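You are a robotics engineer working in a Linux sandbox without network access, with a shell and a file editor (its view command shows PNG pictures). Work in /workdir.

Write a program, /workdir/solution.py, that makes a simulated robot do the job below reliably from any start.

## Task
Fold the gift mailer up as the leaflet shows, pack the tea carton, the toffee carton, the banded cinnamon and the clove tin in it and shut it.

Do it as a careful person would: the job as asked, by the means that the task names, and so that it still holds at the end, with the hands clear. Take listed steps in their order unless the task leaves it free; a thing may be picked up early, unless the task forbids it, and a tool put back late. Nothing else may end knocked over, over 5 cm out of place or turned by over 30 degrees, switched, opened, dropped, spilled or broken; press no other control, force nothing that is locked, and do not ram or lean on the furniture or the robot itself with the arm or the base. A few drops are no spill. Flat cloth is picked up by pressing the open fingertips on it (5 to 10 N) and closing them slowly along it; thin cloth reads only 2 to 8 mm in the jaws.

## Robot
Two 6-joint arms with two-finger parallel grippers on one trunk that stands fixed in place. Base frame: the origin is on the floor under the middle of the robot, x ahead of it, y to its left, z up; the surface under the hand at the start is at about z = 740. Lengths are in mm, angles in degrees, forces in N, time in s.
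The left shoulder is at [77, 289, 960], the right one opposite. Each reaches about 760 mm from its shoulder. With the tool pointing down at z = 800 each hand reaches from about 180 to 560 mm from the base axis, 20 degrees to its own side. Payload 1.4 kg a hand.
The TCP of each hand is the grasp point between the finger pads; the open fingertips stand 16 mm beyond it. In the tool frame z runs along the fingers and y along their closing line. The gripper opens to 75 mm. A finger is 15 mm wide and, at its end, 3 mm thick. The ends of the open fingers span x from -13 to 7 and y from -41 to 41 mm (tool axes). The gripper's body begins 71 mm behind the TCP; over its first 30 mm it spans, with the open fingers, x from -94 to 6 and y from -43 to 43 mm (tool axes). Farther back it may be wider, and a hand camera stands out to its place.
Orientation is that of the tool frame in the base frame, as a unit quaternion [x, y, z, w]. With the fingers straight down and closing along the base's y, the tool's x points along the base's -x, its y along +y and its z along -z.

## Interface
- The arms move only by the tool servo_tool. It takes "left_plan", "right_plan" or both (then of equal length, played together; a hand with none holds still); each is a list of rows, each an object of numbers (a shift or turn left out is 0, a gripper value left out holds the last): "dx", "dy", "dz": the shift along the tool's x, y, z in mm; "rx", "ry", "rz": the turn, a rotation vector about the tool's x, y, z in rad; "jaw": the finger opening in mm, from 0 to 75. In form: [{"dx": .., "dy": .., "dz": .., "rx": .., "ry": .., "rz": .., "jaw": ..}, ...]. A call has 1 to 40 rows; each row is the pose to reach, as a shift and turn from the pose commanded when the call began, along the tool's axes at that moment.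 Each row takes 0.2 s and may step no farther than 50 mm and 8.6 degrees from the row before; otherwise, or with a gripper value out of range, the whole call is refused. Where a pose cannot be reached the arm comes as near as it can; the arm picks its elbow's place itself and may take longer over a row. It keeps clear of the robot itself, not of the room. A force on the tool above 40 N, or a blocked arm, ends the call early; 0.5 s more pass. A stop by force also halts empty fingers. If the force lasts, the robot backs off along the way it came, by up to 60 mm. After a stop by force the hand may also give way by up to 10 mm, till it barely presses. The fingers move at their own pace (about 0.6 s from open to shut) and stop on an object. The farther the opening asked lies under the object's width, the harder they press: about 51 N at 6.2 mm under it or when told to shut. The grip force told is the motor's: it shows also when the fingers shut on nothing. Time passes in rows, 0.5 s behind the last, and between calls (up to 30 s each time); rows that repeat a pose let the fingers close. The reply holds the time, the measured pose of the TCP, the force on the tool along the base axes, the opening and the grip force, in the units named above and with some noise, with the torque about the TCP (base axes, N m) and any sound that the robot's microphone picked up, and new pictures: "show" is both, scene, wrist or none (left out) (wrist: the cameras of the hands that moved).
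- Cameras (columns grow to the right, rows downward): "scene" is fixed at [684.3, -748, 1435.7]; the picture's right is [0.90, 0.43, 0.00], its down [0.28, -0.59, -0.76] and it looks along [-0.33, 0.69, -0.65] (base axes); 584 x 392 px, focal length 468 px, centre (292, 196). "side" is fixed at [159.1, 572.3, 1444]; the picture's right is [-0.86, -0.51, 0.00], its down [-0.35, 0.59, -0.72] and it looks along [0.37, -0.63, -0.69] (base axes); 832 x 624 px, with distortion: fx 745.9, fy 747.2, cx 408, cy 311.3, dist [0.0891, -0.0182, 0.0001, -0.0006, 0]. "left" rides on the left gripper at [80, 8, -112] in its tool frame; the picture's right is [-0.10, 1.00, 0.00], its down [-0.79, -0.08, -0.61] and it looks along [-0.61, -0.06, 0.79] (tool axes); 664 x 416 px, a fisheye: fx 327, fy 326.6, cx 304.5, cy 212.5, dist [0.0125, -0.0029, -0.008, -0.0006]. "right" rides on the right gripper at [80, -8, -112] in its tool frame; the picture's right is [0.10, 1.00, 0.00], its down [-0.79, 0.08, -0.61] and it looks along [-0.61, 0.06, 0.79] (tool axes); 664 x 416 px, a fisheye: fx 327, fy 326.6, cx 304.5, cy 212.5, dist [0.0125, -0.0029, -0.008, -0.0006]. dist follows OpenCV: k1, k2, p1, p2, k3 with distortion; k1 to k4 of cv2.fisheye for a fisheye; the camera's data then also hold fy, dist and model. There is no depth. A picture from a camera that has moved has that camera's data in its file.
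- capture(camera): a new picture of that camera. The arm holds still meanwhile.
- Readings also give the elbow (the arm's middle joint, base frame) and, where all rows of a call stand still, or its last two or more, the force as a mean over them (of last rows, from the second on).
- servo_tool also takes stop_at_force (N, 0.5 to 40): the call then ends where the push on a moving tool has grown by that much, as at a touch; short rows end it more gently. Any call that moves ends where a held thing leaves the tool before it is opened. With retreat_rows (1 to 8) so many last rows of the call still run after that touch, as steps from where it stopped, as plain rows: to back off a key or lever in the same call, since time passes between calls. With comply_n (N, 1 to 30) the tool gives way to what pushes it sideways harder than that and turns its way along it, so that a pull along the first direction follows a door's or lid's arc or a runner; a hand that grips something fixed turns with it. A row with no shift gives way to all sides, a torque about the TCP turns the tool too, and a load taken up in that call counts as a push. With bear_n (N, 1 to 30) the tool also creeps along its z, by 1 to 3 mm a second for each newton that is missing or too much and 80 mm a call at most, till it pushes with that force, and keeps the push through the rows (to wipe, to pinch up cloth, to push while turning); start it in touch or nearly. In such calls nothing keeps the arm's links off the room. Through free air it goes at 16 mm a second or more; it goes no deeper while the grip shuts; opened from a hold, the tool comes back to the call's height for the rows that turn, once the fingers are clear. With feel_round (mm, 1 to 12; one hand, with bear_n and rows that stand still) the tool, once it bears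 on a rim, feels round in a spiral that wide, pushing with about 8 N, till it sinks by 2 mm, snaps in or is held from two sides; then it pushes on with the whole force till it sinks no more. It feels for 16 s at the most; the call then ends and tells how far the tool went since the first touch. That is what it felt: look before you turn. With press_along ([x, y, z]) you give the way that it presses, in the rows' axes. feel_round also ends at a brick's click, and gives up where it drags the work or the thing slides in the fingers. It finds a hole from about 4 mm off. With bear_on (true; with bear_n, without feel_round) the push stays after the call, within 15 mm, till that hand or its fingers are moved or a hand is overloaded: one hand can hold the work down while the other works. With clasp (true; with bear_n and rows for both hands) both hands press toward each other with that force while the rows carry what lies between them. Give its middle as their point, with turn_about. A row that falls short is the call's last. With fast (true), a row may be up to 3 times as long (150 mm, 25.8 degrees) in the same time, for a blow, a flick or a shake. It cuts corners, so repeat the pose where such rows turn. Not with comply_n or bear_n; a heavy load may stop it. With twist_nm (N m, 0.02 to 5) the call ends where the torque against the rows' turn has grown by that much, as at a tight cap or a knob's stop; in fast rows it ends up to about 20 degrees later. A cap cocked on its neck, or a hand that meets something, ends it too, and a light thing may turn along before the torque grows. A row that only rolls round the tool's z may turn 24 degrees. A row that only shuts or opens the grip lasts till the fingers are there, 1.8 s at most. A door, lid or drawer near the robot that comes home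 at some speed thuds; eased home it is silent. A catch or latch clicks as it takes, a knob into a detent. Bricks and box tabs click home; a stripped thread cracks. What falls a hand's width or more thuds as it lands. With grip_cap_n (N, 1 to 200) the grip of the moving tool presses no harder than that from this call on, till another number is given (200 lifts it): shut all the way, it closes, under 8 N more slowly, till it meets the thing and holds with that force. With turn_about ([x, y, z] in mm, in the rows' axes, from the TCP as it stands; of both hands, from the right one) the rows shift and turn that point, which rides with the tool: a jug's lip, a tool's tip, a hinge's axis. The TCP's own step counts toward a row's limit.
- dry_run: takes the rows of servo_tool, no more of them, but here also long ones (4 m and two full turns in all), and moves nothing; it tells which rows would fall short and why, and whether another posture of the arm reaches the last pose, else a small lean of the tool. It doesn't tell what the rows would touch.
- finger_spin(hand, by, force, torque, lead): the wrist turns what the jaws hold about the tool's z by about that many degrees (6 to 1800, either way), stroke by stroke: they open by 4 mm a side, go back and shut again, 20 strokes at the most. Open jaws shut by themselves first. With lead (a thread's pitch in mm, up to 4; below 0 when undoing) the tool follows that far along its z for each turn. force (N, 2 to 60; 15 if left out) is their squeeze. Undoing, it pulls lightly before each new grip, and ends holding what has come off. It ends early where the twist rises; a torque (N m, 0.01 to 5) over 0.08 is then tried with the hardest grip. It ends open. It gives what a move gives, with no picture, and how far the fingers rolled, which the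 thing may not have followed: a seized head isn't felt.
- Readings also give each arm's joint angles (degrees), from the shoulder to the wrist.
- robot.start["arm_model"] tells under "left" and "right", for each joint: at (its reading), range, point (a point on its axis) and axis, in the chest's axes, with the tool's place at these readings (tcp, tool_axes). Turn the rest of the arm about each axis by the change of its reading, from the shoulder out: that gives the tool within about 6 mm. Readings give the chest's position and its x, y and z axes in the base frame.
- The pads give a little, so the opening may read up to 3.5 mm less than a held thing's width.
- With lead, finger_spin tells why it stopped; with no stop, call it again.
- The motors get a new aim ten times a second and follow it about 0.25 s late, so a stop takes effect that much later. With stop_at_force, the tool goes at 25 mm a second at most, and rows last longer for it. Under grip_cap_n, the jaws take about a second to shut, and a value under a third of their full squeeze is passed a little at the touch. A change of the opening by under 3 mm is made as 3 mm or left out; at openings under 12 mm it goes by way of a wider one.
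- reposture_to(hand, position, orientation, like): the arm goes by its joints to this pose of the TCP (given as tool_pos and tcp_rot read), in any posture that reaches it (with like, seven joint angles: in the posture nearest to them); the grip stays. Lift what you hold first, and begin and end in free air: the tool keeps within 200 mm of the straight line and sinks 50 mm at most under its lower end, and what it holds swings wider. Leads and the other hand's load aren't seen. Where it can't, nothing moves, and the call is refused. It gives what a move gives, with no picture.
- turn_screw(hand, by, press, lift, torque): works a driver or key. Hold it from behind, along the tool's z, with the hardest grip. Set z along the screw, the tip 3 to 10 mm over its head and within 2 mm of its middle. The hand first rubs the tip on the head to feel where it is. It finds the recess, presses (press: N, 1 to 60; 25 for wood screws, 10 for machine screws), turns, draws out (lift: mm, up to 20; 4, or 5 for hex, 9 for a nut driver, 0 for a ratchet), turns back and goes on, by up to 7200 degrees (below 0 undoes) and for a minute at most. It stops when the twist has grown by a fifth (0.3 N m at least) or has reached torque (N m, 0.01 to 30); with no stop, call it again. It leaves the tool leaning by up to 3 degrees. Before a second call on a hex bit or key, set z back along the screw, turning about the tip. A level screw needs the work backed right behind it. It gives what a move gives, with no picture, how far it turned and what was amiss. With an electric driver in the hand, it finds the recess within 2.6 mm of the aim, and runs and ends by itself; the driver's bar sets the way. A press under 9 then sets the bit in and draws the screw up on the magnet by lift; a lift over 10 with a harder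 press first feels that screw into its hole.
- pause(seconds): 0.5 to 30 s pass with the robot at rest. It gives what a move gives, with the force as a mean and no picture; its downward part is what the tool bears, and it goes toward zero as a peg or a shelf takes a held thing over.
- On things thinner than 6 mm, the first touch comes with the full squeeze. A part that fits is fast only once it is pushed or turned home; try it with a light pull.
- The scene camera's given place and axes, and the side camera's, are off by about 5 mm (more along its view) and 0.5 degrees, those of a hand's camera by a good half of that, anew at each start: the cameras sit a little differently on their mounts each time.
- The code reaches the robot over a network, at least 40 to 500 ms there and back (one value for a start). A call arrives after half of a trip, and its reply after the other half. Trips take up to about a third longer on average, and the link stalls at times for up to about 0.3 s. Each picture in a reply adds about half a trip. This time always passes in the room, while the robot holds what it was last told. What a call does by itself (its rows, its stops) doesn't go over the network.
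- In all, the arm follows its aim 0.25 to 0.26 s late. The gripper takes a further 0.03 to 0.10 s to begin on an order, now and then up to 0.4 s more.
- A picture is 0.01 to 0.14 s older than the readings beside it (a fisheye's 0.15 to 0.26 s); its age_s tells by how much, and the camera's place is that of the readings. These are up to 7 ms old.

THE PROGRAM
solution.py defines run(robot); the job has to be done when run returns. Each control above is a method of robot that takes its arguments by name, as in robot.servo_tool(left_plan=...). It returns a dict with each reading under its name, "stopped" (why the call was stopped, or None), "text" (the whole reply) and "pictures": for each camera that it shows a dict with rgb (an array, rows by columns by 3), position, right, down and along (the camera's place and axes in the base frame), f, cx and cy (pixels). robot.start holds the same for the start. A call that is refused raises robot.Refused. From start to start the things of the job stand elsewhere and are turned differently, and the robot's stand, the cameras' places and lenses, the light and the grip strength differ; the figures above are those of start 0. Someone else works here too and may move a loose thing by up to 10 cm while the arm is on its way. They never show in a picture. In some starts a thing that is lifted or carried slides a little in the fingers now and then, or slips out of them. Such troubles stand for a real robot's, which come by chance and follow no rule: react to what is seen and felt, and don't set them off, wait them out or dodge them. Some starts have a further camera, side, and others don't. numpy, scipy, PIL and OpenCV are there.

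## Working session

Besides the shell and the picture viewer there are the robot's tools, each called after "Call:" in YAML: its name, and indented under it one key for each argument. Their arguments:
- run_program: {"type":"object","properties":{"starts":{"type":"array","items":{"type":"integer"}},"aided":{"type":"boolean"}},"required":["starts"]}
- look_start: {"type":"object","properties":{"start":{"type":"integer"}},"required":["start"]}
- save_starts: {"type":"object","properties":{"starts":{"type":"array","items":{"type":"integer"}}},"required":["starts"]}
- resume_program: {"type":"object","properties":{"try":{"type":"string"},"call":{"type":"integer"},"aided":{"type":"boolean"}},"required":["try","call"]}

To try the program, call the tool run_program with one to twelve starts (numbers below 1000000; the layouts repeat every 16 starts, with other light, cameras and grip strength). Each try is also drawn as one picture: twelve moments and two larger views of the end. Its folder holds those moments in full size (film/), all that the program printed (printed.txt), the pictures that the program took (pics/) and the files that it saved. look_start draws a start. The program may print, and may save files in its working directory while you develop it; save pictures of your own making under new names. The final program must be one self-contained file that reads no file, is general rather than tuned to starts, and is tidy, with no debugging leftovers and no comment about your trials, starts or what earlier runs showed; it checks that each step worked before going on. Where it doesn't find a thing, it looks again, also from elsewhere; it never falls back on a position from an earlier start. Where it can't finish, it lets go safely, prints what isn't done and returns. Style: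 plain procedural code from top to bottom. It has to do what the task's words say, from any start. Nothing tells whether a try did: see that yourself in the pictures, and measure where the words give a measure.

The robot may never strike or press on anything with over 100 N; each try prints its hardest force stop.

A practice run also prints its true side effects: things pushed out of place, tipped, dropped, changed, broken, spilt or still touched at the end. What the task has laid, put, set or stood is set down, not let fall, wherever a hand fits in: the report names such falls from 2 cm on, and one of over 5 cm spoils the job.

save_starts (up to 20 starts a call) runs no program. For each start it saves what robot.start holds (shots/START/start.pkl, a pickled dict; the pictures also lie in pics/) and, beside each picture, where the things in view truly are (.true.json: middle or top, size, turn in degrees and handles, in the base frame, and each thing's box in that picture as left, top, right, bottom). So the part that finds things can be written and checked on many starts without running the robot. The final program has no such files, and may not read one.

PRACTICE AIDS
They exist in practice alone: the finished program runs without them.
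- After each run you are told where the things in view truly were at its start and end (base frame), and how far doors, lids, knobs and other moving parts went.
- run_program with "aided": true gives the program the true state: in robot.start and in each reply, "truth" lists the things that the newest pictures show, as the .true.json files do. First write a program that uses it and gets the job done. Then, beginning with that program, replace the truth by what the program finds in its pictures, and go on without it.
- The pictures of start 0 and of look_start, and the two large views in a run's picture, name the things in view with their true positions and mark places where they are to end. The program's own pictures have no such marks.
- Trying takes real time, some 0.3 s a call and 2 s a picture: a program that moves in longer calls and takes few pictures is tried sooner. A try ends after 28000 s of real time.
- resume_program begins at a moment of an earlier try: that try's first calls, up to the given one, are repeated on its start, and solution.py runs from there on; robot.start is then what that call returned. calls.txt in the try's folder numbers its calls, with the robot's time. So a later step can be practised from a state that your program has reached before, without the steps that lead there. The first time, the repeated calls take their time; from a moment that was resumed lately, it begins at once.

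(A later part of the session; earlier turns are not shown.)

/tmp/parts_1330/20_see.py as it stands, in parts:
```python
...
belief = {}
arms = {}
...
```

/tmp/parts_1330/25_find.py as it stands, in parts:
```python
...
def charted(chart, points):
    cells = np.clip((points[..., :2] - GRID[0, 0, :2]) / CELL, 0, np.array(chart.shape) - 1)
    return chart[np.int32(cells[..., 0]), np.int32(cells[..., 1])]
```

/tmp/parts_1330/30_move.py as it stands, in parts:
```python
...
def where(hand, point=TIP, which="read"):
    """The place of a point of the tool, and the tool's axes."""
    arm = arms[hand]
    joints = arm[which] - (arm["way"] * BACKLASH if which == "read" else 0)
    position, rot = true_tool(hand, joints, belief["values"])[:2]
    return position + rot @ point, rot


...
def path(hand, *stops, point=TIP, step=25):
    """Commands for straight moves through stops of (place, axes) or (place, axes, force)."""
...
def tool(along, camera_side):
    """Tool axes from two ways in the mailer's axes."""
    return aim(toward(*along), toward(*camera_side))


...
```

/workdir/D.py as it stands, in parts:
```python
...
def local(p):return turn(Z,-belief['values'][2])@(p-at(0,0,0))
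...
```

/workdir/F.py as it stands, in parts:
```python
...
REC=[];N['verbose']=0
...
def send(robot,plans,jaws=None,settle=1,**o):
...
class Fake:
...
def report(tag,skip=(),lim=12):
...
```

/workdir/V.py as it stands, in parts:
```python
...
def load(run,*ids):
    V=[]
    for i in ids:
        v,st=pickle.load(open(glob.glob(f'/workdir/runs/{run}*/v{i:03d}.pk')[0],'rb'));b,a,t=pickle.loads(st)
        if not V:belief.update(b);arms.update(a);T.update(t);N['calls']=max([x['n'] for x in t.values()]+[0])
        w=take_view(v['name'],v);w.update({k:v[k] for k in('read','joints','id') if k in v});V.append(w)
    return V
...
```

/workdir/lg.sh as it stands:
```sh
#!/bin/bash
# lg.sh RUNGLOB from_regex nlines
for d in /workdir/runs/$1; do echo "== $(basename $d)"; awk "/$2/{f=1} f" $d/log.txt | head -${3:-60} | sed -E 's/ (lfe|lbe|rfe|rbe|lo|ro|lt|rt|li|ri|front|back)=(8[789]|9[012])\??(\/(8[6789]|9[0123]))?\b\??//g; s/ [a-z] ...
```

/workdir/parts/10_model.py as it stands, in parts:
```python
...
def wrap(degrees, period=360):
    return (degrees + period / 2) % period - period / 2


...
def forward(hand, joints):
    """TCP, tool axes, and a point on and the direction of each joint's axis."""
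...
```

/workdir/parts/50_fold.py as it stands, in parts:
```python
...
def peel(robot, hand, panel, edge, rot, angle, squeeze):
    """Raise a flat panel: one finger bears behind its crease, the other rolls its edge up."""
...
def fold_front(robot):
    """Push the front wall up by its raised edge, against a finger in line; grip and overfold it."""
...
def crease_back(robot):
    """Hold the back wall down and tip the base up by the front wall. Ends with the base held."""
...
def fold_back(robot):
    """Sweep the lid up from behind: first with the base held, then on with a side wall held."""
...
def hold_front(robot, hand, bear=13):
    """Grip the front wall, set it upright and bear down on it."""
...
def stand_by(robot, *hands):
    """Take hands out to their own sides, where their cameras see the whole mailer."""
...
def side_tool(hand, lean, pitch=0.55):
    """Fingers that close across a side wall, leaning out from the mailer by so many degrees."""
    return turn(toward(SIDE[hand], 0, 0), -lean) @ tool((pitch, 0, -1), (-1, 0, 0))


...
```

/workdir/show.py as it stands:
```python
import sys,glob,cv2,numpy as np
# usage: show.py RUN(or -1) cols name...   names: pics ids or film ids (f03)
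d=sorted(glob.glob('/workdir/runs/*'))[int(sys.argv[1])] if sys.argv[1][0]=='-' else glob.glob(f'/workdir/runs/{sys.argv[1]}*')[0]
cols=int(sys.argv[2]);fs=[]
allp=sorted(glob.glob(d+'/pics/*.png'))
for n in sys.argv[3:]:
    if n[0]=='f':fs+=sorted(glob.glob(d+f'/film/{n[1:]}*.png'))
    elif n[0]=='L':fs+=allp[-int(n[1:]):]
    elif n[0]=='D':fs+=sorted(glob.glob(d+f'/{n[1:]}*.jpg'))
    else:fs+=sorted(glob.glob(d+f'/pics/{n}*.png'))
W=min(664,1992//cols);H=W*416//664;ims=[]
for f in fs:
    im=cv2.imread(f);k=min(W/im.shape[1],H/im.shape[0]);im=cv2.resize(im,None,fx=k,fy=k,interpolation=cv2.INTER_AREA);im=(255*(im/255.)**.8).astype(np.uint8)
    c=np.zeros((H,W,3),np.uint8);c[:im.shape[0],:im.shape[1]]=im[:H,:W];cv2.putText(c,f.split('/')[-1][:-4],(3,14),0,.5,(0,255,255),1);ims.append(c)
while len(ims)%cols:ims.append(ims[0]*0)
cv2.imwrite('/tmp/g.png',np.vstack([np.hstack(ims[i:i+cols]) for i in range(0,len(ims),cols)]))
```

View /tmp/g.png

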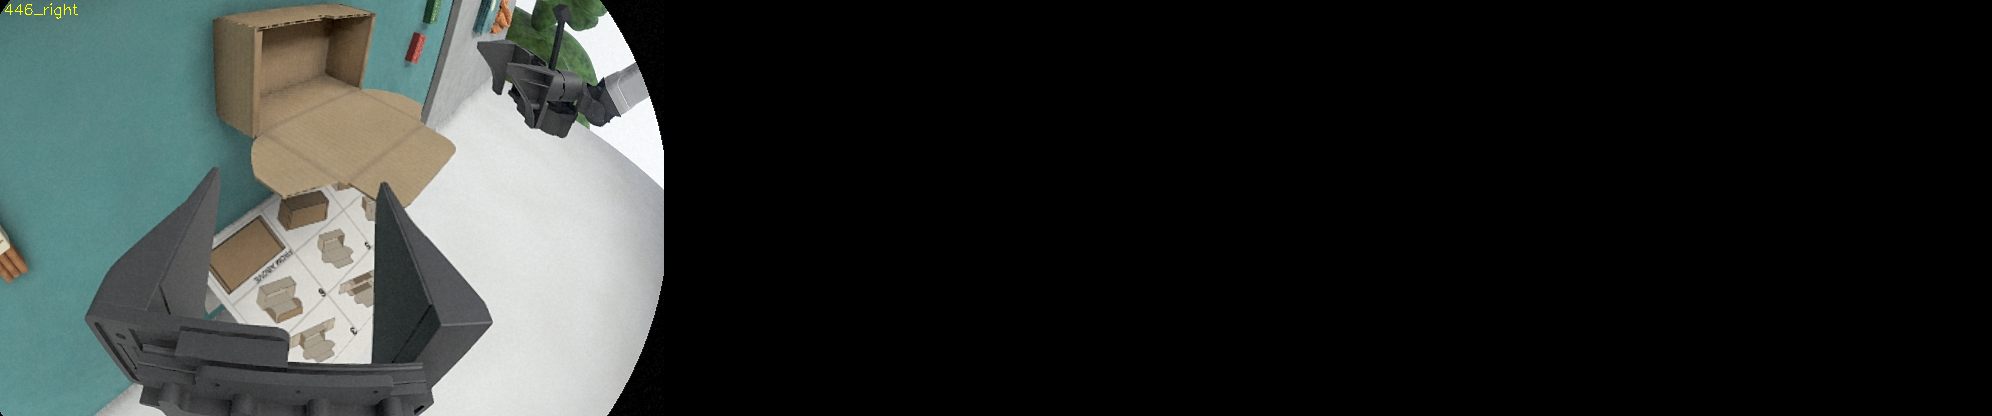

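```bash
cd /workdir && python show.py 088_start40 3 469 476 Do089 485 487 456
```

```text
(no output)
```

View /tmp/g.png

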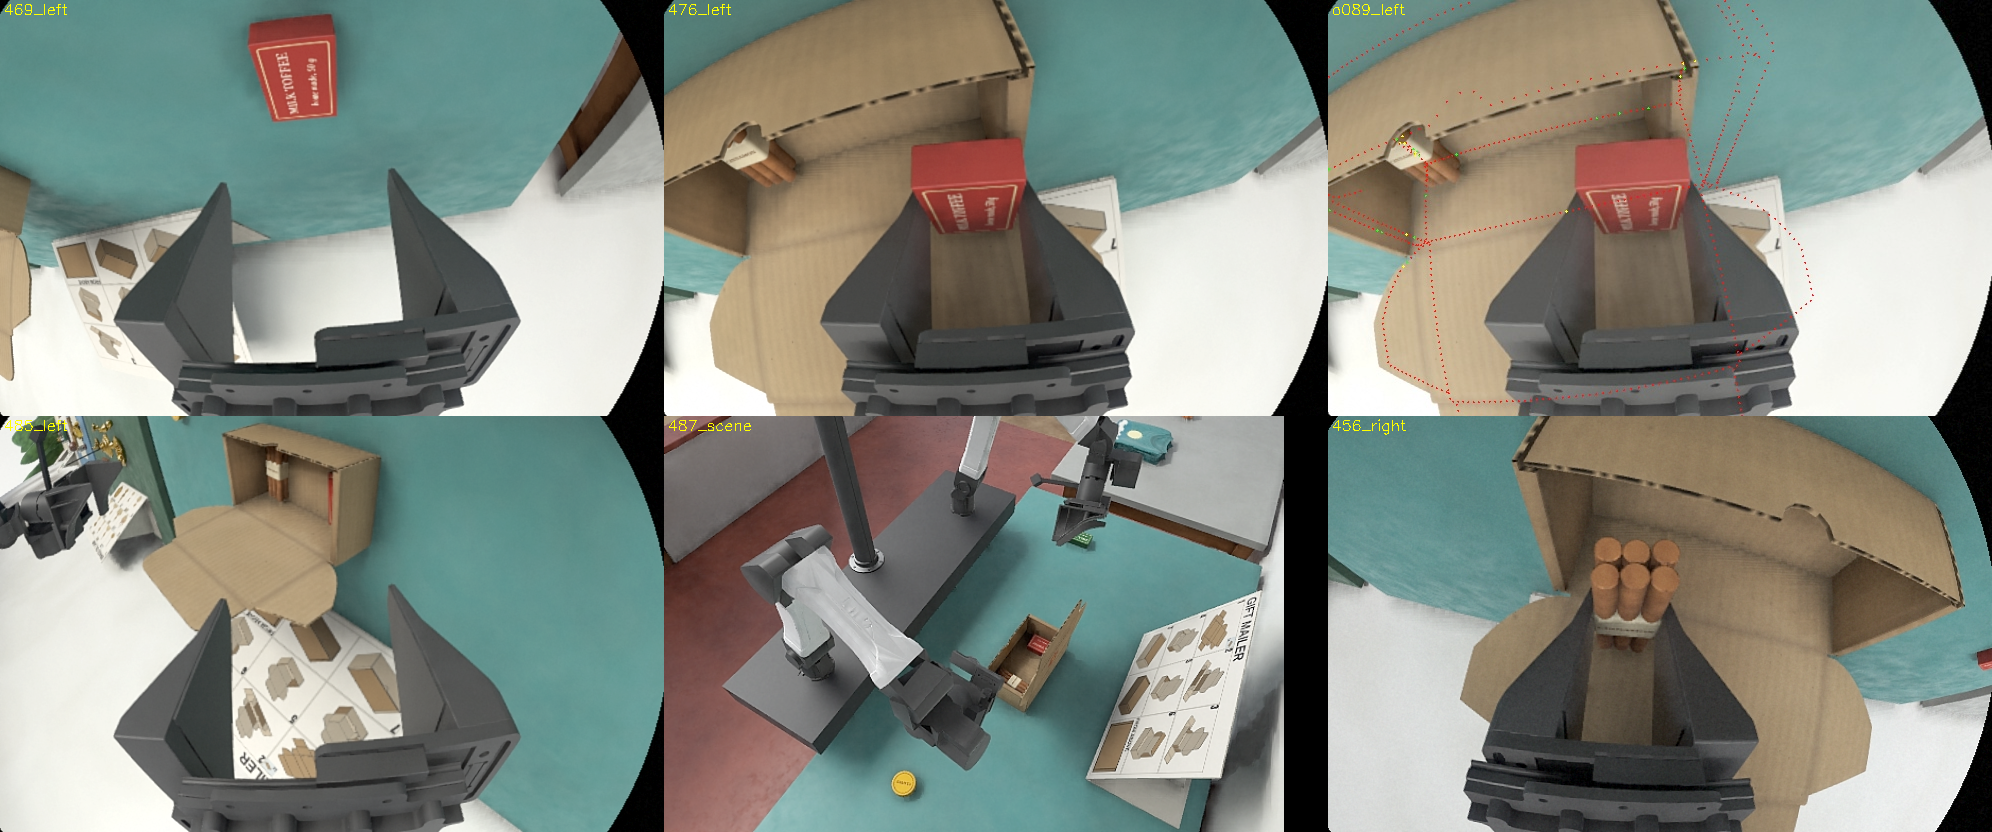

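```bash
cd /tmp && cat > t22.py <<'E'
import sys;sys.path.insert(0,'/workdir')
from D import *
import D;D.LOG=sys.stdout
for s in (32,34,37,40,44,47):
  for f in sorted(glob.glob(f'/workdir/runs/088_start{s}/v*.pk')):
    v,st=pickle.load(open(f,'rb'));b,a,t=pickle.loads(st)
    if v['name'] in SIDE and a[v['name']]['jaw']==0 and a[v['name']]['width']>20:
        belief.update(b);arms.update(a);h=v['name']
        p=where(h,GRIP)[0]
        n=max(GOODS,key=lambda n:t[n]['centre'][2] if n in t else 0);m=t['gift mailer']
        print(s,f[-7:-3],h[0],n[:3],'grip',local(p),'true good-grip',np.array(t[n]['centre'])-p,'bottom',t[n]['centre'][2]-740-GOODS[n][2]/2,'tilt',t[n]['tilt'],'yaw',wrap(t[n]['yaw']-m['yaw']-90,180),'box err',np.array(m['centre'][:2])-belief['values'][:2],'w',a[h]['width'])
print(GOODS)
E
python t22.py; sed -n '/^def fit_mailer/,/^def /p;/^def misfit/,/^def /p;/^def doubt/,/^def /p;/^def assume/,/^def /p;/^def fit_views/,/^def /p' /workdir/parts/20_see.py
```

```text
32 v068 r ban grip [  3.  -57.   94.8] true good-grip [ 0.4 -1.9 -3.8] bottom 81.5 tilt 9 yaw 0.0 box err [ 1.3 -0.6] w 28.1
32 v072 l tof grip [ 3.6 49.2 92.6] true good-grip [-0.9 -0.2 -4.6] bottom 79.0 tilt 8 yaw 0.0 box err [1.5 0.1] w 40.9
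32 v076 l tea grip [ 1.7 -7.5 93.2] true good-grip [ 1.7  0.5 -3.2] bottom 80.0 tilt 1 yaw -1.0 box err [ 0.9 -0.9] w 44.2
32 v080 r clo grip [13.7 -7.2 92.2] true good-grip [ 0.5 -2.2 -3.2] bottom 79.5 tilt 1 yaw 2.0 box err [ 1.6 -0.5] w 46.9
34 v066 r ban grip [  2.7 -56.7  94.4] true good-grip [ 2.  -1.1 -3.4] bottom 81.5 tilt 8 yaw -1.0 box err [-1.4 -0.9] w 28.0
34 v070 l tof grip [ 3.3 50.2 92.3] true good-grip [-6.2 -0.7 -4.3] bottom 79.0 tilt 8 yaw -1.0 box err [-2.  -0.7] w 40.9
34 v077 l tea grip [ 4.6 -6.4 93. ] true good-grip [-1.1 -1.4 -4. ] bottom 79.0 tilt 1 yaw -1.0 box err [-1.8 -0.9] w 44.1
34 v081 r clo grip [14.3 -5.7 94. ] true good-grip [-2.7 -1.4 -4. ] bottom 80.5 tilt 1 yaw 52.0 box err [-1.6 -1.6] w 46.9
37 v066 r ban grip [  0.5 -56.4  90.3] true good-grip [-2.4  0.4 -8.3] bottom 72.5 tilt 8 yaw 1.0 box err [ 0.3 -0.7] w 28.0
37 v070 l tof grip [ 4.5 50.2 92.9] true good-grip [ 5.1  3.9 -5.9] bottom 78.0 tilt 7 yaw -1.0 box err [0.3 1.2] w 41.3
37 v074 l tea grip [ 4.2 -5.4 92.2] true good-grip [ 8.8  3.4 -4.2] bottom 78.0 tilt 2 yaw -1.0 box err [0.5 0.4] w 44.2
37 v078 r clo grip [15.2 -5.9 92.4] true good-grip [-2.3  0.8 -4.4] bottom 78.5 tilt 1 yaw 19.0 box err [0.5 0.6] w 46.8
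40 v085 r ban grip [  0.9 -56.5  92. ] true good-grip [ 4.5  2.8 -3. ] bottom 79.5 tilt 8 yaw 1.0 box err [5.6 1.3] w 28.1
40 v089 l tof grip [ 7.  50.3 83.7] true good-grip [ 5.8  3.7 -5.7] bottom 69.0 tilt 8 yaw -2.0 box err [  7.6 -23.4] w 41.4
40 v097 l tea grip [ 8.  -8.4 82.9] true good-grip [ 4.8  4.4 -4.9] bottom 68.0 tilt 1 yaw 1.0 box err [5.9 3.1] w 44.1
40 v101 r clo grip [14.4 -6.1 92.1] true good-grip [ 4.6  1.7 -4.1] bottom 78.5 tilt 1 yaw -75.0 box err [5.1 2.9] w 46.8
44 v058 r ban grip [  2.4 -56.2  93.4] true good-grip [ 2.5 -2.4 -4.4] bottom 79.5 tilt 8 yaw 0.0 box err [-1.  -1.7] w 28.2
44 v062 l tof grip [ 3.9 50.2 89.2] true good-grip [-5.9 -0.4 -5.2] bottom 75.0 tilt 7 yaw 0.0 box err [-1.1 -0.5] w 40.9
44 v066 l tea grip [ 4.1 -6.9 91.9] true good-grip [-3.9 -0.7 -3.9] bottom 78.0 tilt 1 yaw -1.0 box err [-1.  -1.7] w 44.2
44 v070 r clo grip [13.7 -5.8 92.9] true good-grip [-1.1 -2.2 -4.9] bottom 78.5 tilt 1 yaw -40.0 box err [-1.6 -0.5] w 46.9
47 v074 r ban grip [  1.4 -58.8  90.3] true good-grip [-2.1  1.5 -3.3] bottom 77.5 tilt 8 yaw 0.0 box err [ 1.  -0.1] w 28.1
47 v078 l tof grip [ 4.6 48.9 88.4] true good-grip [ 4.6  1.7 -3.4] bottom 76.0 tilt 7 yaw 0.0 box err [ 0.7 -0.2] w 40.6
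47 v082 l tea grip [ 1.3 -7.5 89.9] true good-grip [ 1.1  1.1 -1.9] bottom 78.0 tilt 2 yaw 0.0 box err [1.  0.7] w 43.9
47 v086 r clo grip [10.4 -8.6 89.7] true good-grip [ 0.5  0.9 -3.7] bottom 76.5 tilt 1 yaw -72.0 box err [0.5 0.1] w 46.9
{'tea carton': (75, 45, 20), 'toffee carton': (70, 42, 18), 'banded cinnamon': (90, 28, 19), 'clove tin': (48, 48, 19)}
def assume(index, value, spread):
    """Forget what was known of some estimates and start them anew."""
    belief["values"][index] = value
    belief["cover"][index, :] = belief["cover"][:, index] = 0
    doubt(index, spread)


def doubt(index, spread):
def doubt(index, spread):
    index = np.arange(len(belief["values"]))[index]
    belief["cover"][index, index] += np.square(spread)


def folded(crease):
def misfit(views):
    """The share of the mailer's outline through which the table shows."""
    values = belief["values"]
    card, table = sum(covered(view, true_camera(view, values), values) for view in views)
    return (table + 100) / (card + table + 100)


def fit_outline(views):
def fit_views(views, reaches=(12, 6, 4, 3, 3)):
    """Improve the belief by the edges in these views."""
    prior, values = np.linalg.inv(belief["cover"]), fit_outline(views)
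    for reach in reaches:
        found = [match_edges(view, values, reach) for view in views]
        table = np.vstack([sensitivity(view, values, points, across, panel)
                           for view, (panel, points, across, *_) in zip(views, found)])
        miss, noise, scale = (np.concatenate(column) for column in list(zip(*found))[3:])
        step = np.zeros(len(values))
        for width in (reach / 2, reach / 4, reach / 5):
            weight = 1 / (1 + ((miss - table @ step) * scale / width)**2) / (2 * noise)**2
            known = prior + table.T @ (table * weight[:, None])
            step = np.linalg.solve(known, table.T @ (weight * miss)
                                   + prior @ (belief["values"] - values))
        values += step
    belief.update(values=values, cover=np.linalg.inv(known))
    return len(miss), np.median(np.abs(miss - table @ step) * scale)


def support(view, values):
def fit_mailer(views, creases):
    """Fit views in which some creases may be anywhere, and the mailer may have been moved."""
    before = deepcopy(belief)
    for spread in ((4, 4, 2), (40, 40, 12), (80, 80, 30)):
        found = {}
        for _ in range(3):
            belief.update(deepcopy(before))
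            doubt(PLACE, spread)
            for crease, angle in found.items():
                assume(CREASE[crease], angle, 3)
            fit_views(views)
            changed = {crease: angle for crease in creases
                       if abs((angle := find_crease(views, crease)) - folded(crease)) > 11}
            if not changed:
                break
            say('   rescan',changed)
            found.update(changed)
        if misfit(views) < 0.025:
            return True
    belief.update(before)
    return False


def measure(table, miss, noise):
```

```bash
cd /tmp && grep -h -A1 "meet the robot's body" /workdir/runs/08[5-8]*/log.txt | grep -o "short by [0-9.]* mm and [0-9.]*\|in \[.*" | cut -c1-330 | head -40; grep -n "TRUNK" /workdir/parts/*.py
```

```text
short by 5.0 mm and 1.0
in ['attempt', '<lambda>', 'peel', 'move', 'move', 'send'] ('right', 'sent', array([ 48.1,  29.3, 130.3,  19.5,  81.9, -57.4]), 'plan', array([ 48.2,  25.5, 129.6,  18.9,  83.7, -57.6]), 'read', [48.1, 26.1, 0.0, 128.5, 20.4, 83.0, -57.8], {'dx': 5.597122481606721, 'dy': 15.350352160675698, 'dz': 2.3636118907252364, 'rx': -0.061
short by 3.0 mm and 0.0
in ['attempt', '<lambda>', 'peel', 'move', 'move', 'send'] ('right', 'sent', array([ 48. ,  28.6, 131. ,  19.5,  82.6, -57.2]), 'plan', array([ 48.1,  25. , 130.5,  18.5,  83.8, -57.2]), 'read', [47.8, 25.6, 0.0, 129.3, 20.2, 83.2, -57.4], {'dx': 4.915214485692088, 'dy': 14.529198807666198, 'dz': 3.61199345594118, 'rx': -0.05823
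short by 5.0 mm and 0.0
in ['attempt', '<lambda>', 'peel', 'move', 'move', 'send'] ('right', 'sent', array([ 47.9,  29.7, 131.7,  21. ,  81.1, -56.9]), 'plan', array([ 48.1,  25. , 130.5,  18.5,  83.8, -57.2]), 'read', [47.8, 25.6, 0.0, 129.3, 20.2, 83.2, -57.4], {'dx': 1.1783020795688546, 'dy': 0.88170530211595, 'dz': 2.2877143911502325, 'rx': -0.0034
short by 3.0 mm and 1.0
in ['raise_front_edge', 'attempt', 'recover', 'move', 'move', 'send'] ('right', 'sent', array([ 47.8,  25.6, 129.3,  20.2,  83.2, -57.4]), 'plan', array([ 47.8,  25.6, 129.3,  20.3,  83.3, -57.3]), 'read', [47.8, 25.6, 0.0, 129.3, 20.3, 83.3, -57.3], {'dx': 2.9320517152203722, 'dy': 2.1677886425566926, 'dz': -0.6771518828308217,
short by 4.0 mm and 1.0
in ['attempt', '<lambda>', 'peel', 'move', 'move', 'send'] ('right', 'sent', array([ 48. ,  28.2, 131.6,  19.3,  82.6, -57.3]), 'plan', array([ 48.2,  24.7, 130.9,  18.3,  83.8, -57.2]), 'read', [47.8, 25.3, 0.0, 129.8, 20.0, 83.1, -57.5], {'dx': 4.3268681083234615, 'dy': 13.317727145159164, 'dz': 3.192254035851437, 'rx': -0.053
short by 9.0 mm and 1.0
in ['attempt', '<lambda>', 'peel', 'move', 'move', 'send'] ('right', 'sent', array([ 45.5,  17.7, 135. ,  22.7,  84.3, -79.3]), 'plan', array([ 45.1,  21.7, 135.6,  17.1,  83.5, -78.7]), 'read', [45.6, 21.7, 0.0, 135.6, 17.5, 83.4, -78.6], {'dx': -0.6160508999313783, 'dy': 0.9517754025560378, 'dz': 8.534651466318453, 'rx': -0.00
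short by 5.0 mm and 1.0
in ['attempt', '<lambda>', 'peel', 'move', 'move', 'send'] ('right', 'sent', array([ 45.3,  17.7, 134.8,  22.8,  83.7, -79.3]), 'plan', array([ 45. ,  21.7, 135.6,  17.2,  83.5, -78.7]), 'read', [45.1, 21.6, 0.0, 135.9, 17.4, 83.4, -78.8], {'dx': 0.9132962224687325, 'dy': 0.9272886050277821, 'dz': 8.208394156653332, 'rx': -0.000
short by 3.0 mm and 1.0
in ['raise_front_edge', 'attempt', 'recover', 'move', 'move', 'send'] ('right', 'sent', array([ 45.1,  21.6, 135.9,  17.4,  83.4, -78.8]), 'plan', array([ 45.3,  21.6, 135.9,  17.4,  83.5, -78.8]), 'read', [45.3, 21.6, 0.0, 135.9, 17.4, 83.5, -78.8], {'dx': -1.6745494728339583, 'dy': 0.04929603061893464, 'dz': -0.019858684801518
short by 4.0 mm and 1.0
in ['attempt', '<lambda>', 'peel', 'move', 'move', 'send'] ('right', 'sent', array([ 45.2,  17.6, 134.8,  22.9,  83.7, -79.4]), 'plan', array([ 45. ,  21.7, 135.6,  17.2,  83.5, -78.8]), 'read', [45.1, 21.5, 0.0, 135.9, 17.3, 83.2, -78.6], {'dx': 0.915616174635977, 'dy': 0.9073268286505659, 'dz': 8.25426162869085, 'rx': -0.00030
short by 5.0 mm and 1.0
in ['attempt', '<lambda>', 'peel', 'move', 'move', 'send'] ('right', 'sent', array([ 45.4,  23.9, 137.1,  17.3,  83.1, -78.6]), 'plan', array([ 45. ,  21.7, 135.6,  17.2,  83.5, -78.8]), 'read', [45.1, 21.5, 0.0, 135.9, 17.3, 83.2, -78.6], {'dx': 0.4787779381764387, 'dy': 5.083851001850493, 'dz': 2.5852745950149183, 'rx': -0.017
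short by 6.0 mm and 1.0
in ['shut_lid', 'tuck_in', 'hold_down', 'move', 'move', 'send'] ('left', 'sent', array([ 13.8,  16. , 147.1, -22.3,  54.8,  40.2]), 'plan', array([ 13.4,  19. , 147.2, -26.1,  54.3,  39.8]), 'read', [13.8, 19.9, 0.0, 147.5, -26.8, 53.8, 40.6], {'dx': 1.0828035563293883, 'dy': 3.7106431138988873, 'dz': 3.0521285477740054, 'rx': 3
/workdir/parts/25_find.py:8:TRUNK = 187
/workdir/parts/35_goods.py:24:    return min(spare, np.maximum(bulges[:, 0] - TRUNK, bulges[:, 2] - 925).min(),
```

```bash
cd /workdir && ./lg.sh '088_start41' 'goal' 40 190 | grep -v "^!!\|^ in" ; sed -n '/^def map_table/,/^def footprint/p;/^def footprint/,/^def /p' parts/25_find.py
```

```text
== 088_start41
goal [352. 0. 0.]
seen toffee carton [303.5 221. 740. 24.3] [308.0, 219.0, 749.0] 25.0
held l [ 37.2 306.1 14. ] F [ 0.1 -0.1 -1. ] w 40.9 10.0 [247 -82 -4]
seen tea carton [309. 351.5 740. 81. ] [313.0, 345.0, 750.0] 81.0
held l [ 35.9 437.9 16.7] F [ 0.2 0.4 -1.5] w 44.1 12.0 [247 -82 -4]
seen banded cinnamon [ 483. -300.5 740. 59.4] [482.0, -303.0, 749.0] -121.0
held r [ 256.4 -200.2 17.5] F [-0.2 -0.1 -0.3] w 28.0 11.0 [247 -82 -4]
SAVED clear_table call 46 t 85.0 [247 -82 -4][242.6 -81.4 -4.2]
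f 7le 272 0.2 mis 0.003 [247 -82 -4][242.3 -81.5 -4.1]
(dragged, 16, ([50.3, -0. , 2.8]), ([117.3, 102.5, 2.8])) l [119.9 108. 1.9] F [ 2.8 4.5 -10.8] w 74.9 0.2 [306 -10 -1]
f 8le, 9ri, 10sc 1593 0.29 mis 0.001 [306 -10 -1][302.2 -10. -1.1]
f 11ri 205 0.17 mis 0.007 [306 -10 -1][302.9 -9.8 -0.9]
(swung, 12, ([ 75.7, 202.7, 0. ]), ([-59.3, 177. , 0. ])) l [-53.8 181.3 2. ] F [-6.3 -4.6 -3.3] w 0.0 43.5 [299 -25 27]
f 12le, 13ri, 14sc 1443 0.29 mis 0.001 [300 -23 27][296.2 -22.2 27.6]
f 15le 321 0.3 mis 0.003 [300 -23 27][295.7 -22.1 27.7]
(dragged, 16, ([50.3, -0.4, 2.8]), ([67.3, -7.5, 2.8])) l [67.6 -4.9 1.5] F [ 5.4 -2.5 -12.6] w 74.5 0.2 [314 -21 28]
f 16le, 17ri, 18sc 1527 0.23 mis 0.000 [314 -21 28][309.9 -20.8 27.7]
f 19ri 206 0.21 mis 0.004 [314 -21 28][310.2 -20.5 27.7]
(swung, 5, ([ 75.3, 203. , 0. ]), ([ 38.6, 205.2, 0. ])) l [ 45. 203. 1.7] F [-7.3 -0.4 -3.8] w 0.0 43.8 [314 -21 30]
f 20le, 21ri, 22sc 1493 0.26 mis 0.000 [314 -21 30][310.2 -20.3 29.7]
SAVED lay_blank call 104 t 196.4 [314 -21 30][310.2 -20.3 29.7]
f 23ri 213 0.36 mis 0.004 [314 -21 30][310.3 -19.8 29.6]
RECOVER a move ended early (out of reach)
f 24le, 25ri, 26sc 1179 0.23 mis 0.001 [314 -21 30][310.4 -20.7 29.7]
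NOT DONE {front: 16}
f 27ri 194 0.35 mis 0.003 [314 -21 30][310.1 -20.1 29.7]
RECOVER a move ended early (out of reach)
f 28le, 29ri, 30sc 1202 0.22 mis 0.001 [314 -22 30][310.2 -21.1 29.7]
NOT DONE {front: 16}
f 31ri 190 0.33 mis 0.004 [314 -22 30][309.9 -20.6 29.7]
def footprint(place):
    """The cells that the flat blank covers at a place."""
    return panel_at((GRID - (*place[:2], 0)) @ turn(Z, place[2])) >= 0


def map_table(views):
def map_table(views):
    """Chart the table top, and how far each cell is from what stands behind it."""
    bare = np.any([from_above(view, 0) == KIND["table"] for view in views], axis=0)
    pieces = label(binary_opening(bare | footprint(belief["values"][PLACE]), iterations=2))[0]
    top = np.uint8(pieces == np.bincount(pieces[pieces > 0]).argmax())
    top = cv2.morphologyEx(top, cv2.MORPH_CLOSE, np.ones((27, 27))) > 0
    room["table"] = CELL * (distance_transform_edt(top) - distance_transform_edt(~top))
    room["clear"] = CELL * distance_transform_edt(top | (GRID[..., 0] < 500))


def charted(chart, points):
    cells = np.clip((points[..., :2] - GRID[0, 0, :2]) / CELL, 0, np.array(chart.shape) - 1)
    return chart[np.int32(cells[..., 0]), np.int32(cells[..., 1])]
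```

```bash
cd /tmp && cat > t23.py <<'E'
import sys;sys.path.insert(0,'/workdir')
from F import *
def parts(h,q,jaw=75):
    p,R=forward(h,np.array(q,float))[:2]
    P={'tip':[(x,s*(jaw/2+3),16) for x in(-8,6) for s in(1,-1)],'knuckle':[(x,s*(jaw/2+24),-60) for x in(-85,6) for s in(1,-1)],'body':[(x,s*43,z) for x in(-94,6) for s in(1,-1) for z in(-71,-101)],'cam':[(90,-8,-122)]}
    return {k:min((p+R@np.array(x)).round()[[0,2]].tolist() for x in v) for k,v in P.items()}
if __name__=='__main__':
  for q in([48.1,29.3,130.3,19.5,81.9,-57.4],[48.,28.6,131.,19.5,82.6,-57.2],[47.8,25.6,129.3,20.2,83.2,-57.4],[45.5,17.7,135.,22.7,84.3,-79.3],[45.1,21.6,135.9,17.4,83.4,-78.8],[45.4,23.9,137.1,17.3,83.1,-78.6]):print(q,parts('right',q))
  D.glance=lambda *a:None
  for pl in((340,-5,15),(343,-14,13),(314,-21,30),(310,-20,30),(305,-20,33),(305,0,15),(305,0,0),(340,0,0),(390,0,0),(410,0,0)):
    for name,rot,v in(('old',((0,.12,-1),(0,-1,0)),-70),('flip',((0,-.12,-1),(0,1,0)),-70),('flip',((0,-.12,-1),(0,1,0)),-40)):
        r=Fake(*pl,clear=False);S=[]
        def snd(robot,plans,*a,**k):
            S.extend(plans.get('right',[]));send(robot,plans,*a,**k)
        D.send=snd
        try:
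            stand_by(r,'left','right');S.clear();REC.clear()
            peel(r,'right','front',(-119.2,v,0),tool(*rot),44,10)
        except Trouble as e:print(e)
        P=[parts('right',q) for q in S]
        print(pl,name,v,{k:min(p[k] for p in P) for k in P[0]},end=' ');report('')
E
python t23.py
```

```text
[48.1, 29.3, 130.3, 19.5, 81.9, -57.4] {'tip': [208.0, 725.0], 'knuckle': [175.0, 811.0], 'body': [192.0, 822.0], 'cam': [294.0, 846.0]}
[48.0, 28.6, 131.0, 19.5, 82.6, -57.2] {'tip': [208.0, 726.0], 'knuckle': [175.0, 812.0], 'body': [191.0, 823.0], 'cam': [292.0, 849.0]}
[47.8, 25.6, 129.3, 20.2, 83.2, -57.4] {'tip': [226.0, 742.0], 'knuckle': [187.0, 828.0], 'body': [203.0, 841.0], 'cam': [302.0, 865.0]}
[45.5, 17.7, 135.0, 22.7, 84.3, -79.3] {'tip': [235.0, 760.0], 'knuckle': [175.0, 843.0], 'body': [185.0, 856.0], 'cam': [333.0, 889.0]}
[45.1, 21.6, 135.9, 17.4, 83.4, -78.8] {'tip': [236.0, 741.0], 'knuckle': [177.0, 825.0], 'body': [187.0, 838.0], 'cam': [334.0, 868.0]}
[45.4, 23.9, 137.1, 17.3, 83.1, -78.6] {'tip': [221.0, 730.0], 'knuckle': [166.0, 815.0], 'body': [177.0, 827.0], 'cam': [325.0, 855.0]}
(340, -5, 15) old -70 {'tip': [201.0, 723.0], 'knuckle': [170.0, 808.0], 'body': [187.0, 817.0], 'cam': [204.0, 1015.0]}  r n=83 room 4(J4)
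(340, -5, 15) flip -70 {'tip': [189.0, 713.0], 'knuckle': [165.0, 788.0], 'body': [181.0, 828.0], 'cam': [177.0, 1000.0]}  r n=77 room 3(J6)
the right hand cannot reach [267. -66. 766.]Traceback (most recent call last):
  File "/tmp/t23.py", line 21, in <module>
    print(pl,name,v,{k:min(p[k] for p in P) for k in P[0]},end=' ');report('')
                                                     ~^^^
IndexError: list index out of range
```

```bash
cd /tmp && cat > t24.py <<'E'
from t23 import *
D.glance=lambda *a:None
S=[]
def snd(robot,plans,jaws=None,*a,**k):
    for h,p in plans.items():S.extend((h,q,min((jaws or {}).get(h,arms[h]['jaw']),75)) for q in p)
    send(robot,plans,jaws,*a,**k)
D.send=snd
LIM={'tip':166,'knuckle':180,'body':190,'cam':176}
def chk(tag,f):
    S.clear();REC.clear()
    try:f()
    except Trouble as e:print(tag,e)
    out=[]
    for h in SIDE:
        P=[(v[0]-LIM[k],k,i) for i,(g,q,j) in enumerate(S) if g==h for k,v in parts(h,q,j).items() if v[1]<905]
        if P:out.append((h[0],)+min(P)+(round(min(r[1] for r in REC if r[0]==h)),))
    print('  ',tag,out)
if __name__=='__main__':
  for pl in((340,-5,15),(314,-21,30),(305,0,33),(305,-20,29),(305,18,29),(345,0,12),(393,0,0)):
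    print(pl)
    for h,rot,v in(('right',((0,.12,-1),(0,-1,0)),-70),('left',((0,-.12,-1),(0,1,0)),-70),('left',((0,-.12,-1),(0,1,0)),-45)):
        r=Fake(*pl,clear=False);stand_by(r,'left','right')
        chk(f'peel {h} {v}',lambda:peel(r,h,'front',(-119.2,v,0),tool(*rot),44,10))
    stand_by(r,'left','right');cr(front=16)
    chk('front',lambda:fold_front(r));cr(front=84)
    for h,g in SIDE.items():
        stand_by(r,'left','right');chk('strip',lambda:peel(r,h,h+' inner',(0,233.7*g,0),side_tool(h,0,.08),52,7))
    stand_by(r,'left','right');chk('crease_back',lambda:crease_back(r));cr(back=23)
    chk('back',lambda:fold_back(r))
E
python t24.py
```

```text
(340, -5, 15)
   peel right -70 [('r', -10.0, 'knuckle', 31, 4)]
   peel left -70 [('l', 11.0, 'knuckle', 26, 4)]
   peel left -45 [('l', 5.0, 'knuckle', 26, 11)]
   front [('l', 86.0, 'body', 111, 38), ('r', -5.0, 'knuckle', 54, 9)]
   strip [('l', 0.0, 'cam', 18, 9)]
   strip [('r', 82.0, 'cam', 43, 30)]
   crease_back [('l', 85.0, 'body', 108, 36), ('r', 35.0, 'body', 92, 14)]
   back [('l', -11.0, 'knuckle', 85, 20), ('r', 103.0, 'cam', 136, 3)]
(314, -21, 30)
   peel right -70 [('r', -23.0, 'knuckle', 33, 4)]
   peel left -70 [('l', 15.0, 'knuckle', 24, 26)]
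   peel left -45 [('l', 3.0, 'knuckle', 24, 32)]
   front [('l', 30.0, 'cam', 26, 40), ('r', -13.0, 'knuckle', 55, 3)]
   strip [('l', -63.0, 'cam', 19, 6)]
   strip [('r', 78.0, 'cam', 44, 26)]
   crease_back [('l', 43.0, 'body', 110, 41), ('r', 28.0, 'body', 53, 4)]
back the left hand cannot reach [212. 157. 758.]
   back [('l', 48.0, 'body', 57, 47), ('r', 133.0, 'tip', 0, 9)]
(305, 0, 33)
   peel right -70 [('r', -27.0, 'knuckle', 34, 3)]
   peel left -70 [('l', 13.0, 'knuckle', 23, 31)]
   peel left -45 [('l', 0.0, 'knuckle', 23, 36)]
   front [('l', 13.0, 'cam', 26, 39), ('r', -18.0, 'knuckle', 55, 4)]
   strip [('l', -78.0, 'cam', 19, 10)]
   strip [('r', 75.0, 'cam', 45, 30)]
   crease_back [('l', 31.0, 'body', 112, 37), ('r', 23.0, 'body', 54, 7)]
back the left hand cannot reach [193. 172. 803.]
   back [('l', 36.0, 'body', 57, 41), ('r', 130.0, 'tip', 0, 8)]
(305, -20, 29)
   peel right -70 [('r', -32.0, 'knuckle', 33, 6)]
   peel left -70 [('l', 5.0, 'knuckle', 24, 28)]
   peel left -45 [('l', -7.0, 'knuckle', 24, 34)]
   front [('l', 25.0, 'cam', 26, 40), ('r', -24.0, 'knuckle', 55, 3)]
   strip [('l', -69.0, 'cam', 19, 7)]
   strip [('r', 68.0, 'cam', 44, 26)]
   crease_back [('l', 36.0, 'body', 110, 41), ('r', 16.0, 'body', 92, 4)]
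back the left hand cannot reach [206. 159. 780.]
   back [('l', 40.0, 'body', 56, 45), ('r', 123.0, 'tip', 0, 4)]
(305, 18, 29)
   peel right -70 [('r', -32.0, 'knuckle', 33, 3)]
   peel left -70 [('l', 4.0, 'knuckle', 24, 32)]
   peel left -45 [('l', -8.0, 'knuckle', 24, 34)]
   front [('l', 26.0, 'cam', 26, 36), ('r', -24.0, 'knuckle', 55, 3)]
   strip [('l', -69.0, 'cam', 19, 13)]
   strip [('r', 68.0, 'cam', 44, 34)]
   crease_back [('l', 36.0, 'body', 110, 32), ('r', 16.0, 'body', 92, 4)]
back the left hand cannot reach [206. 197. 780.]
   back [('l', 41.0, 'body', 56, 40), ('r', 123.0, 'tip', 0, 10)]
(345, 0, 12)
   peel right -70 [('r', -6.0, 'knuckle', 30, 4)]
   peel left -70 [('l', 11.0, 'knuckle', 26, 4)]
   peel left -45 [('l', 6.0, 'knuckle', 26, 7)]
   front [('l', 95.0, 'body', 112, 37), ('r', -2.0, 'knuckle', 55, 12)]
   strip [('l', 14.0, 'cam', 18, 10)]
   strip [('r', 84.0, 'cam', 43, 25)]
   crease_back [('l', 94.0, 'body', 108, 34), ('r', 37.0, 'body', 93, 17)]
   back [('l', 9.0, 'knuckle', 85, 26), ('r', 95.0, 'cam', 136, 4)]
(393, 0, 0)
   peel right -70 [('r', 38.0, 'knuckle', 28, 3)]
   peel left -70 [('l', 41.0, 'knuckle', 28, 3)]
   peel left -45 [('l', 41.0, 'knuckle', 28, 4)]
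   front [('l', 153.0, 'body', 110, 34), ('r', 42.0, 'knuckle', 52, 19)]
   strip [('l', 99.0, 'cam', 22, 11)]
   strip [('r', 99.0, 'cam', 22, 11)]
   crease_back [('l', 152.0, 'body', 108, 21), ('r', 90.0, 'knuckle', 115, 23)]
   back [('l', 114.0, 'knuckle', 85, 33), ('r', 96.0, 'cam', 136, 15)]
```

```bash
cd /tmp && cat > t25.py <<'E'
from t24 import *
for pl in((314,-21,30),(305,0,33)):
    r=Fake(*pl,clear=False);stand_by(r,'left','right');cr(front=16);S.clear()
    fold_front(r)
    for i,(g,q,j) in enumerate(S):
        m=min((v[0]-LIM[k],k,v) for k,v in parts(g,q,j).items() if v[1]<905) if g=='right' and forward(g,q)[0][2]<880 else (99,)
        if m[0]<8:print(i,g,j,m,local(forward(g,q)[0]),q)
for pl in((300,0,0),(307,0,0),(300,15,4),(300,-15,-4)):
    print(pl)
    r=Fake(*pl,clear=False);stand_by(r,'left','right');cr(front=84)
    chk('hold',lambda:hold_front(r,'right',0));chk('hold',lambda:hold_front(r,'left',0))
    for h,g in SIDE.items():
        stand_by(r,'left','right');chk('strip',lambda:peel(r,h,h+' inner',(0,233.7*g,0),side_tool(h,0,.08),52,7))
    stand_by(r,'left','right');chk('crease_back',lambda:crease_back(r));cr(back=23)
    chk('back',lambda:fold_back(r))
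E
python t25.py
```

```text
52 right 75 (-6.0, 'knuckle', [174.0, 893.0]) [-97.1 -43.2  61.6] [ 30.7  10.1 141.9  20.7  51.8 -89.2]
53 right 75 (-9.0, 'knuckle', [171.0, 878.0]) [-97.4 -39.3  46.7] [ 31.6  13.1 143.2  15.6  52.  -88. ]
54 right 75 (-11.0, 'knuckle', [169.0, 864.0]) [-97.8 -35.4  31.8] [ 32.6  16.4 144.4  10.5  52.1 -86.8]
55 right 75 (-13.0, 'knuckle', [167.0, 849.0]) [-98.1 -31.4  17. ] [ 33.5  19.9 145.2   5.4  52.3 -85.7]
56 right 75 (3.0, 'knuckle', [183.0, 851.0]) [-80.7 -34.   19.4] [ 32.7  21.7 141.1   7.9  52.1 -86.7]
52 right 75 (-10.0, 'knuckle', [170.0, 893.0]) [-97.1 -43.2  61.4] [ 34.5  11.8 139.9  20.4  51.9 -88.2]
53 right 75 (-13.0, 'knuckle', [167.0, 878.0]) [-97.4 -39.2  46.5] [ 35.4  14.7 141.2  15.5  52.1 -87.1]
54 right 75 (-15.0, 'knuckle', [165.0, 863.0]) [-97.8 -35.3  31.6] [ 36.3  17.8 142.2  10.6  52.2 -85.9]
55 right 75 (-18.0, 'knuckle', [162.0, 848.0]) [-98.1 -31.4  16.8] [ 37.2  21.3 143.    5.7  52.4 -84.8]
56 right 75 (-2.0, 'knuckle', [178.0, 850.0]) [-80.4 -34.6  19.3] [ 36.2  23.  138.9   8.3  52.2 -86. ]
(300, 0, 0)
   hold [('r', 2.0, 'body', 20, 22)]
   hold [('l', 6.0, 'body', 22, 23)]
   strip [('l', 10.0, 'cam', 18, 19)]
   strip [('r', 10.0, 'cam', 18, 19)]
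   crease_back [('l', 63.0, 'body', 108, 32), ('r', -3.0, 'knuckle', 115, 21)]
   back [('l', 27.0, 'knuckle', 85, 31), ('r', 2.0, 'cam', 136, 16)]
(307, 0, 0)
   hold [('r', 9.0, 'body', 20, 24)]
   hold [('l', 13.0, 'body', 22, 25)]
   strip [('l', 17.0, 'cam', 18, 19)]
   strip [('r', 17.0, 'cam', 18, 19)]
   crease_back [('l', 70.0, 'body', 108, 32), ('r', 4.0, 'knuckle', 115, 22)]
   back [('l', 34.0, 'knuckle', 85, 33), ('r', 9.0, 'cam', 136, 15)]
(300, 15, 4)
   hold [('r', 14.0, 'knuckle', 24, 26)]
   hold [('l', -4.0, 'body', 20, 19)]
   strip [('l', -3.0, 'cam', 18, 20)]
   strip [('r', 25.0, 'cam', 18, 18)]
   crease_back [('l', 60.0, 'body', 108, 29), ('r', -1.0, 'body', 53, 24)]
   back [('l', 10.0, 'knuckle', 85, 26), ('r', 15.0, 'cam', 136, 15)]
(300, -15, -4)
   hold [('r', -9.0, 'body', 20, 18)]
   hold [('l', 18.0, 'knuckle', 24, 27)]
   strip [('l', 24.0, 'cam', 18, 18)]
   strip [('r', -4.0, 'cam', 18, 20)]
   crease_back [('l', 67.0, 'body', 108, 34), ('r', -12.0, 'body', 92, 18)]
   back [('l', 46.0, 'knuckle', 85, 34), ('r', -10.0, 'cam', 136, 15)]
```

```bash
cd /tmp && cat > t26.py <<'E'
import sys;sys.path.insert(0,'/workdir')
from D import *
for f in ['088_start41/lay_blank','088_start40/lay_blank','086_start29/lay_blank','088_start42/clear_table']:
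    st=pickle.load(open(f'/workdir/runs/{f}.pkl','rb'));room.update(st[4]);t=st[2]
    print(f,{k:{a:b for a,b in v.items() if a in('centre','size','yaw','tilt')} for k,v in t.items() if 'mailer' not in k and k not in GOODS},room['middle'],CELL)
    for y in range(-400,401,100):
        xs=np.arange(60,900,2.);c=charted(room['clear'],np.c_[xs,xs*0+y]);tb=charted(room['table'],np.c_[xs,xs*0+y])
        print(y,(xs[tb>0].min() if (tb>0).any() else 0,xs[(c<=0)&(xs>500)].min() if ((c<=0)&(xs>500)).any() else None),end=' ')
    print()
E
python t26.py; cd /workdir; python show.py 088_start41 2 f11 L1
```

```text
088_start41/lay_blank {} [352.   0.   0.] 4
-400 (np.float64(128.0), np.float64(872.0)) -300 (np.float64(128.0), np.float64(612.0)) -200 (np.float64(120.0), np.float64(608.0)) -100 (np.float64(124.0), np.float64(608.0)) 0 (np.float64(128.0), np.float64(608.0)) 100 (np.float64(120.0), np.float64(872.0)) 200 (np.float64(128.0), np.float64(868.0)) 300 (np.float64(128.0), np.float64(872.0)) 400 (np.float64(128.0), np.float64(872.0)) 
088_start40/lay_blank {} [384.   0.   0.] 4
-400 (np.float64(128.0), np.float64(868.0)) -300 (np.float64(156.0), np.float64(868.0)) -200 (np.float64(156.0), np.float64(820.0)) -100 (np.float64(156.0), np.float64(644.0)) 0 (np.float64(128.0), np.float64(640.0)) 100 (np.float64(128.0), np.float64(640.0)) 200 (np.float64(128.0), np.float64(640.0)) 300 (np.float64(128.0), np.float64(872.0)) 400 (np.float64(124.0), np.float64(872.0)) 
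086_start29/lay_blank {} [392.   0.   0.] 4
-400 (np.float64(168.0), np.float64(876.0)) -300 (np.float64(172.0), np.float64(648.0)) -200 (np.float64(156.0), np.float64(648.0)) -100 (np.float64(156.0), np.float64(648.0)) 0 (np.float64(152.0), np.float64(648.0)) 100 (np.float64(144.0), np.float64(648.0)) 200 (np.float64(156.0), np.float64(872.0)) 300 (np.float64(156.0), np.float64(872.0)) 400 (np.float64(124.0), np.float64(872.0)) 
088_start42/clear_table {} [448.   0.   0.] 4
-400 (np.float64(268.0), None) -300 (np.float64(268.0), None) -200 (np.float64(268.0), None) -100 (np.float64(196.0), np.float64(784.0)) 0 (np.float64(208.0), np.float64(760.0)) 100 (np.float64(268.0), np.float64(736.0)) 200 (np.float64(268.0), np.float64(736.0)) 300 (np.float64(268.0), None) 400 (np.float64(268.0), None) 
```

View /tmp/g.png

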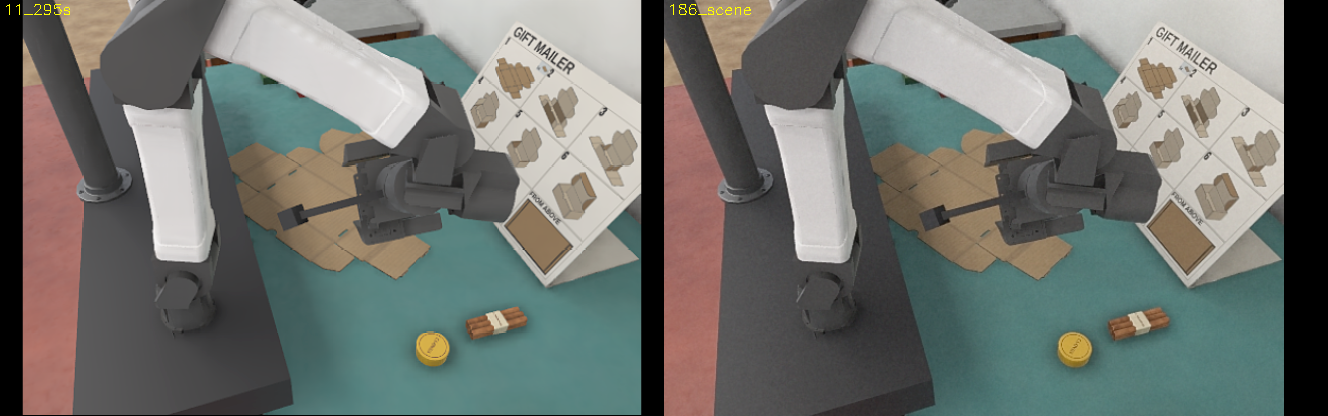

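```bash
cd /tmp && cat > t25.py <<'E'
from t24 import *
LIM['knuckle']=166
for m in(356,372,388,400,420,438,456):
  for dm,dy,da in((-8,-15,-4),(-8,15,4)):
    yaw=np.interp(m,(364,424),(33,0))+da;pl=(m+dm-45*np.cos(yaw/57.3),dy-45*np.sin(yaw/57.3),yaw)
    print(m,np.round(pl),end='');sys.stdout.flush()
    r=Fake(*pl,clear=False);stand_by(r,'left','right')
    import io,contextlib
    b=io.StringIO()
    with contextlib.redirect_stdout(b):
        chk('L',lambda:peel(r,'left','front',(-119.2,-62,0),tool((0,-.12,-1),(0,1,0)),44,10));stand_by(r,'left','right')
        chk('R',lambda:peel(r,'right','front',(-119.2,-70,0),tool((0,.12,-1),(0,-1,0)),44,10))
        stand_by(r,'left','right');cr(front=16)
        chk('front',lambda:fold_front(r))
    print(b.getvalue().replace('\n','').replace("'",'').replace('   ',' '))
E
python t25.py
```

```text
356 [309. -37.  29.] L [(l, 11.0, body, 23, 26)] R [(r, -26.0, body, 33, 7)] front [(l, 28.0, cam, 26, 41), (r, -16.0, body, 55, 3)]
356 [312. -12.  37.] L [(l, 19.0, cam, 28, 28)] R [(r, -15.0, body, 34, 3)] front [(l, 8.0, cam, 25, 40), (r, 0.0, body, 55, 3)]
372 [323. -34.  25.] L [(l, 17.0, body, 24, 16)] R [(r, -16.0, body, 32, 6)] front [(l, 55.0, cam, 27, 40), (r, -7.0, body, 55, 3)]
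372 [326.  -9.  33.] L [(l, 31.0, cam, 28, 29)] R [(r, -6.0, body, 34, 3)] front [(l, 33.0, cam, 26, 40), (r, 7.0, body, 55, 3)]
388 [337. -27.  16.] L [(l, 16.0, body, 26, 5)] R [(r, -7.0, body, 31, 6)] front [(l, 82.0, body, 112, 39), (r, -1.0, body, 55, 8)]
388 [339.  -3.  24.] L [(l, 30.0, body, 24, 16)] R [(r, -1.0, body, 32, 3)] front [(l, 73.0, cam, 27, 39), (r, 8.0, body, 55, 3)]
400 [348. -22.   9.] L [(l, 17.0, body, 27, 4)] R [(r, 3.0, body, 30, 7)] front [(l, 100.0, body, 111, 39), (r, 6.0, body, 54, 15)]
400 [349.   2.  17.] L [(l, 29.0, body, 25, 5)] R [(r, 6.0, body, 31, 3)] front [(l, 93.0, body, 112, 38), (r, 12.0, body, 55, 3)]
420 [367. -14.  -2.] L [(l, 22.0, body, 28, 4)] R [(r, 21.0, body, 28, 10)] front [(l, 130.0, body, 111, 36), (r, 19.0, body, 54, 28)]
420 [367.  10.   6.] L [(l, 32.0, body, 27, 3)] R [(r, 22.0, body, 29, 3)] front [(l, 122.0, body, 110, 33), (r, 24.0, body, 53, 16)]
438 [385. -12.  -4.] L [(l, 33.0, body, 29, 4)] R [(r, 35.0, body, 28, 8)] front [(l, 149.0, body, 111, 33), (r, 36.0, body, 54, 28)]
438 [385.  12.   4.] L [(l, 46.0, body, 28, 4)] R [(r, 39.0, body, 29, 3)] front [(l, 142.0, body, 111, 32), (r, 40.0, body, 54, 14)]
456 [403. -12.  -4.] L [(l, 50.0, body, 29, 3)] R [(r, 52.0, body, 28, 3)] front [(l, 167.0, body, 111, 27), (r, 54.0, body, 54, 23)]
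456 [403.  12.   4.] L [(l, 63.0, body, 28, 4)] R [(r, 56.0, body, 29, 3)] front [(l, 159.0, body, 111, 32), (r, 58.0, body, 54, 8)]
```

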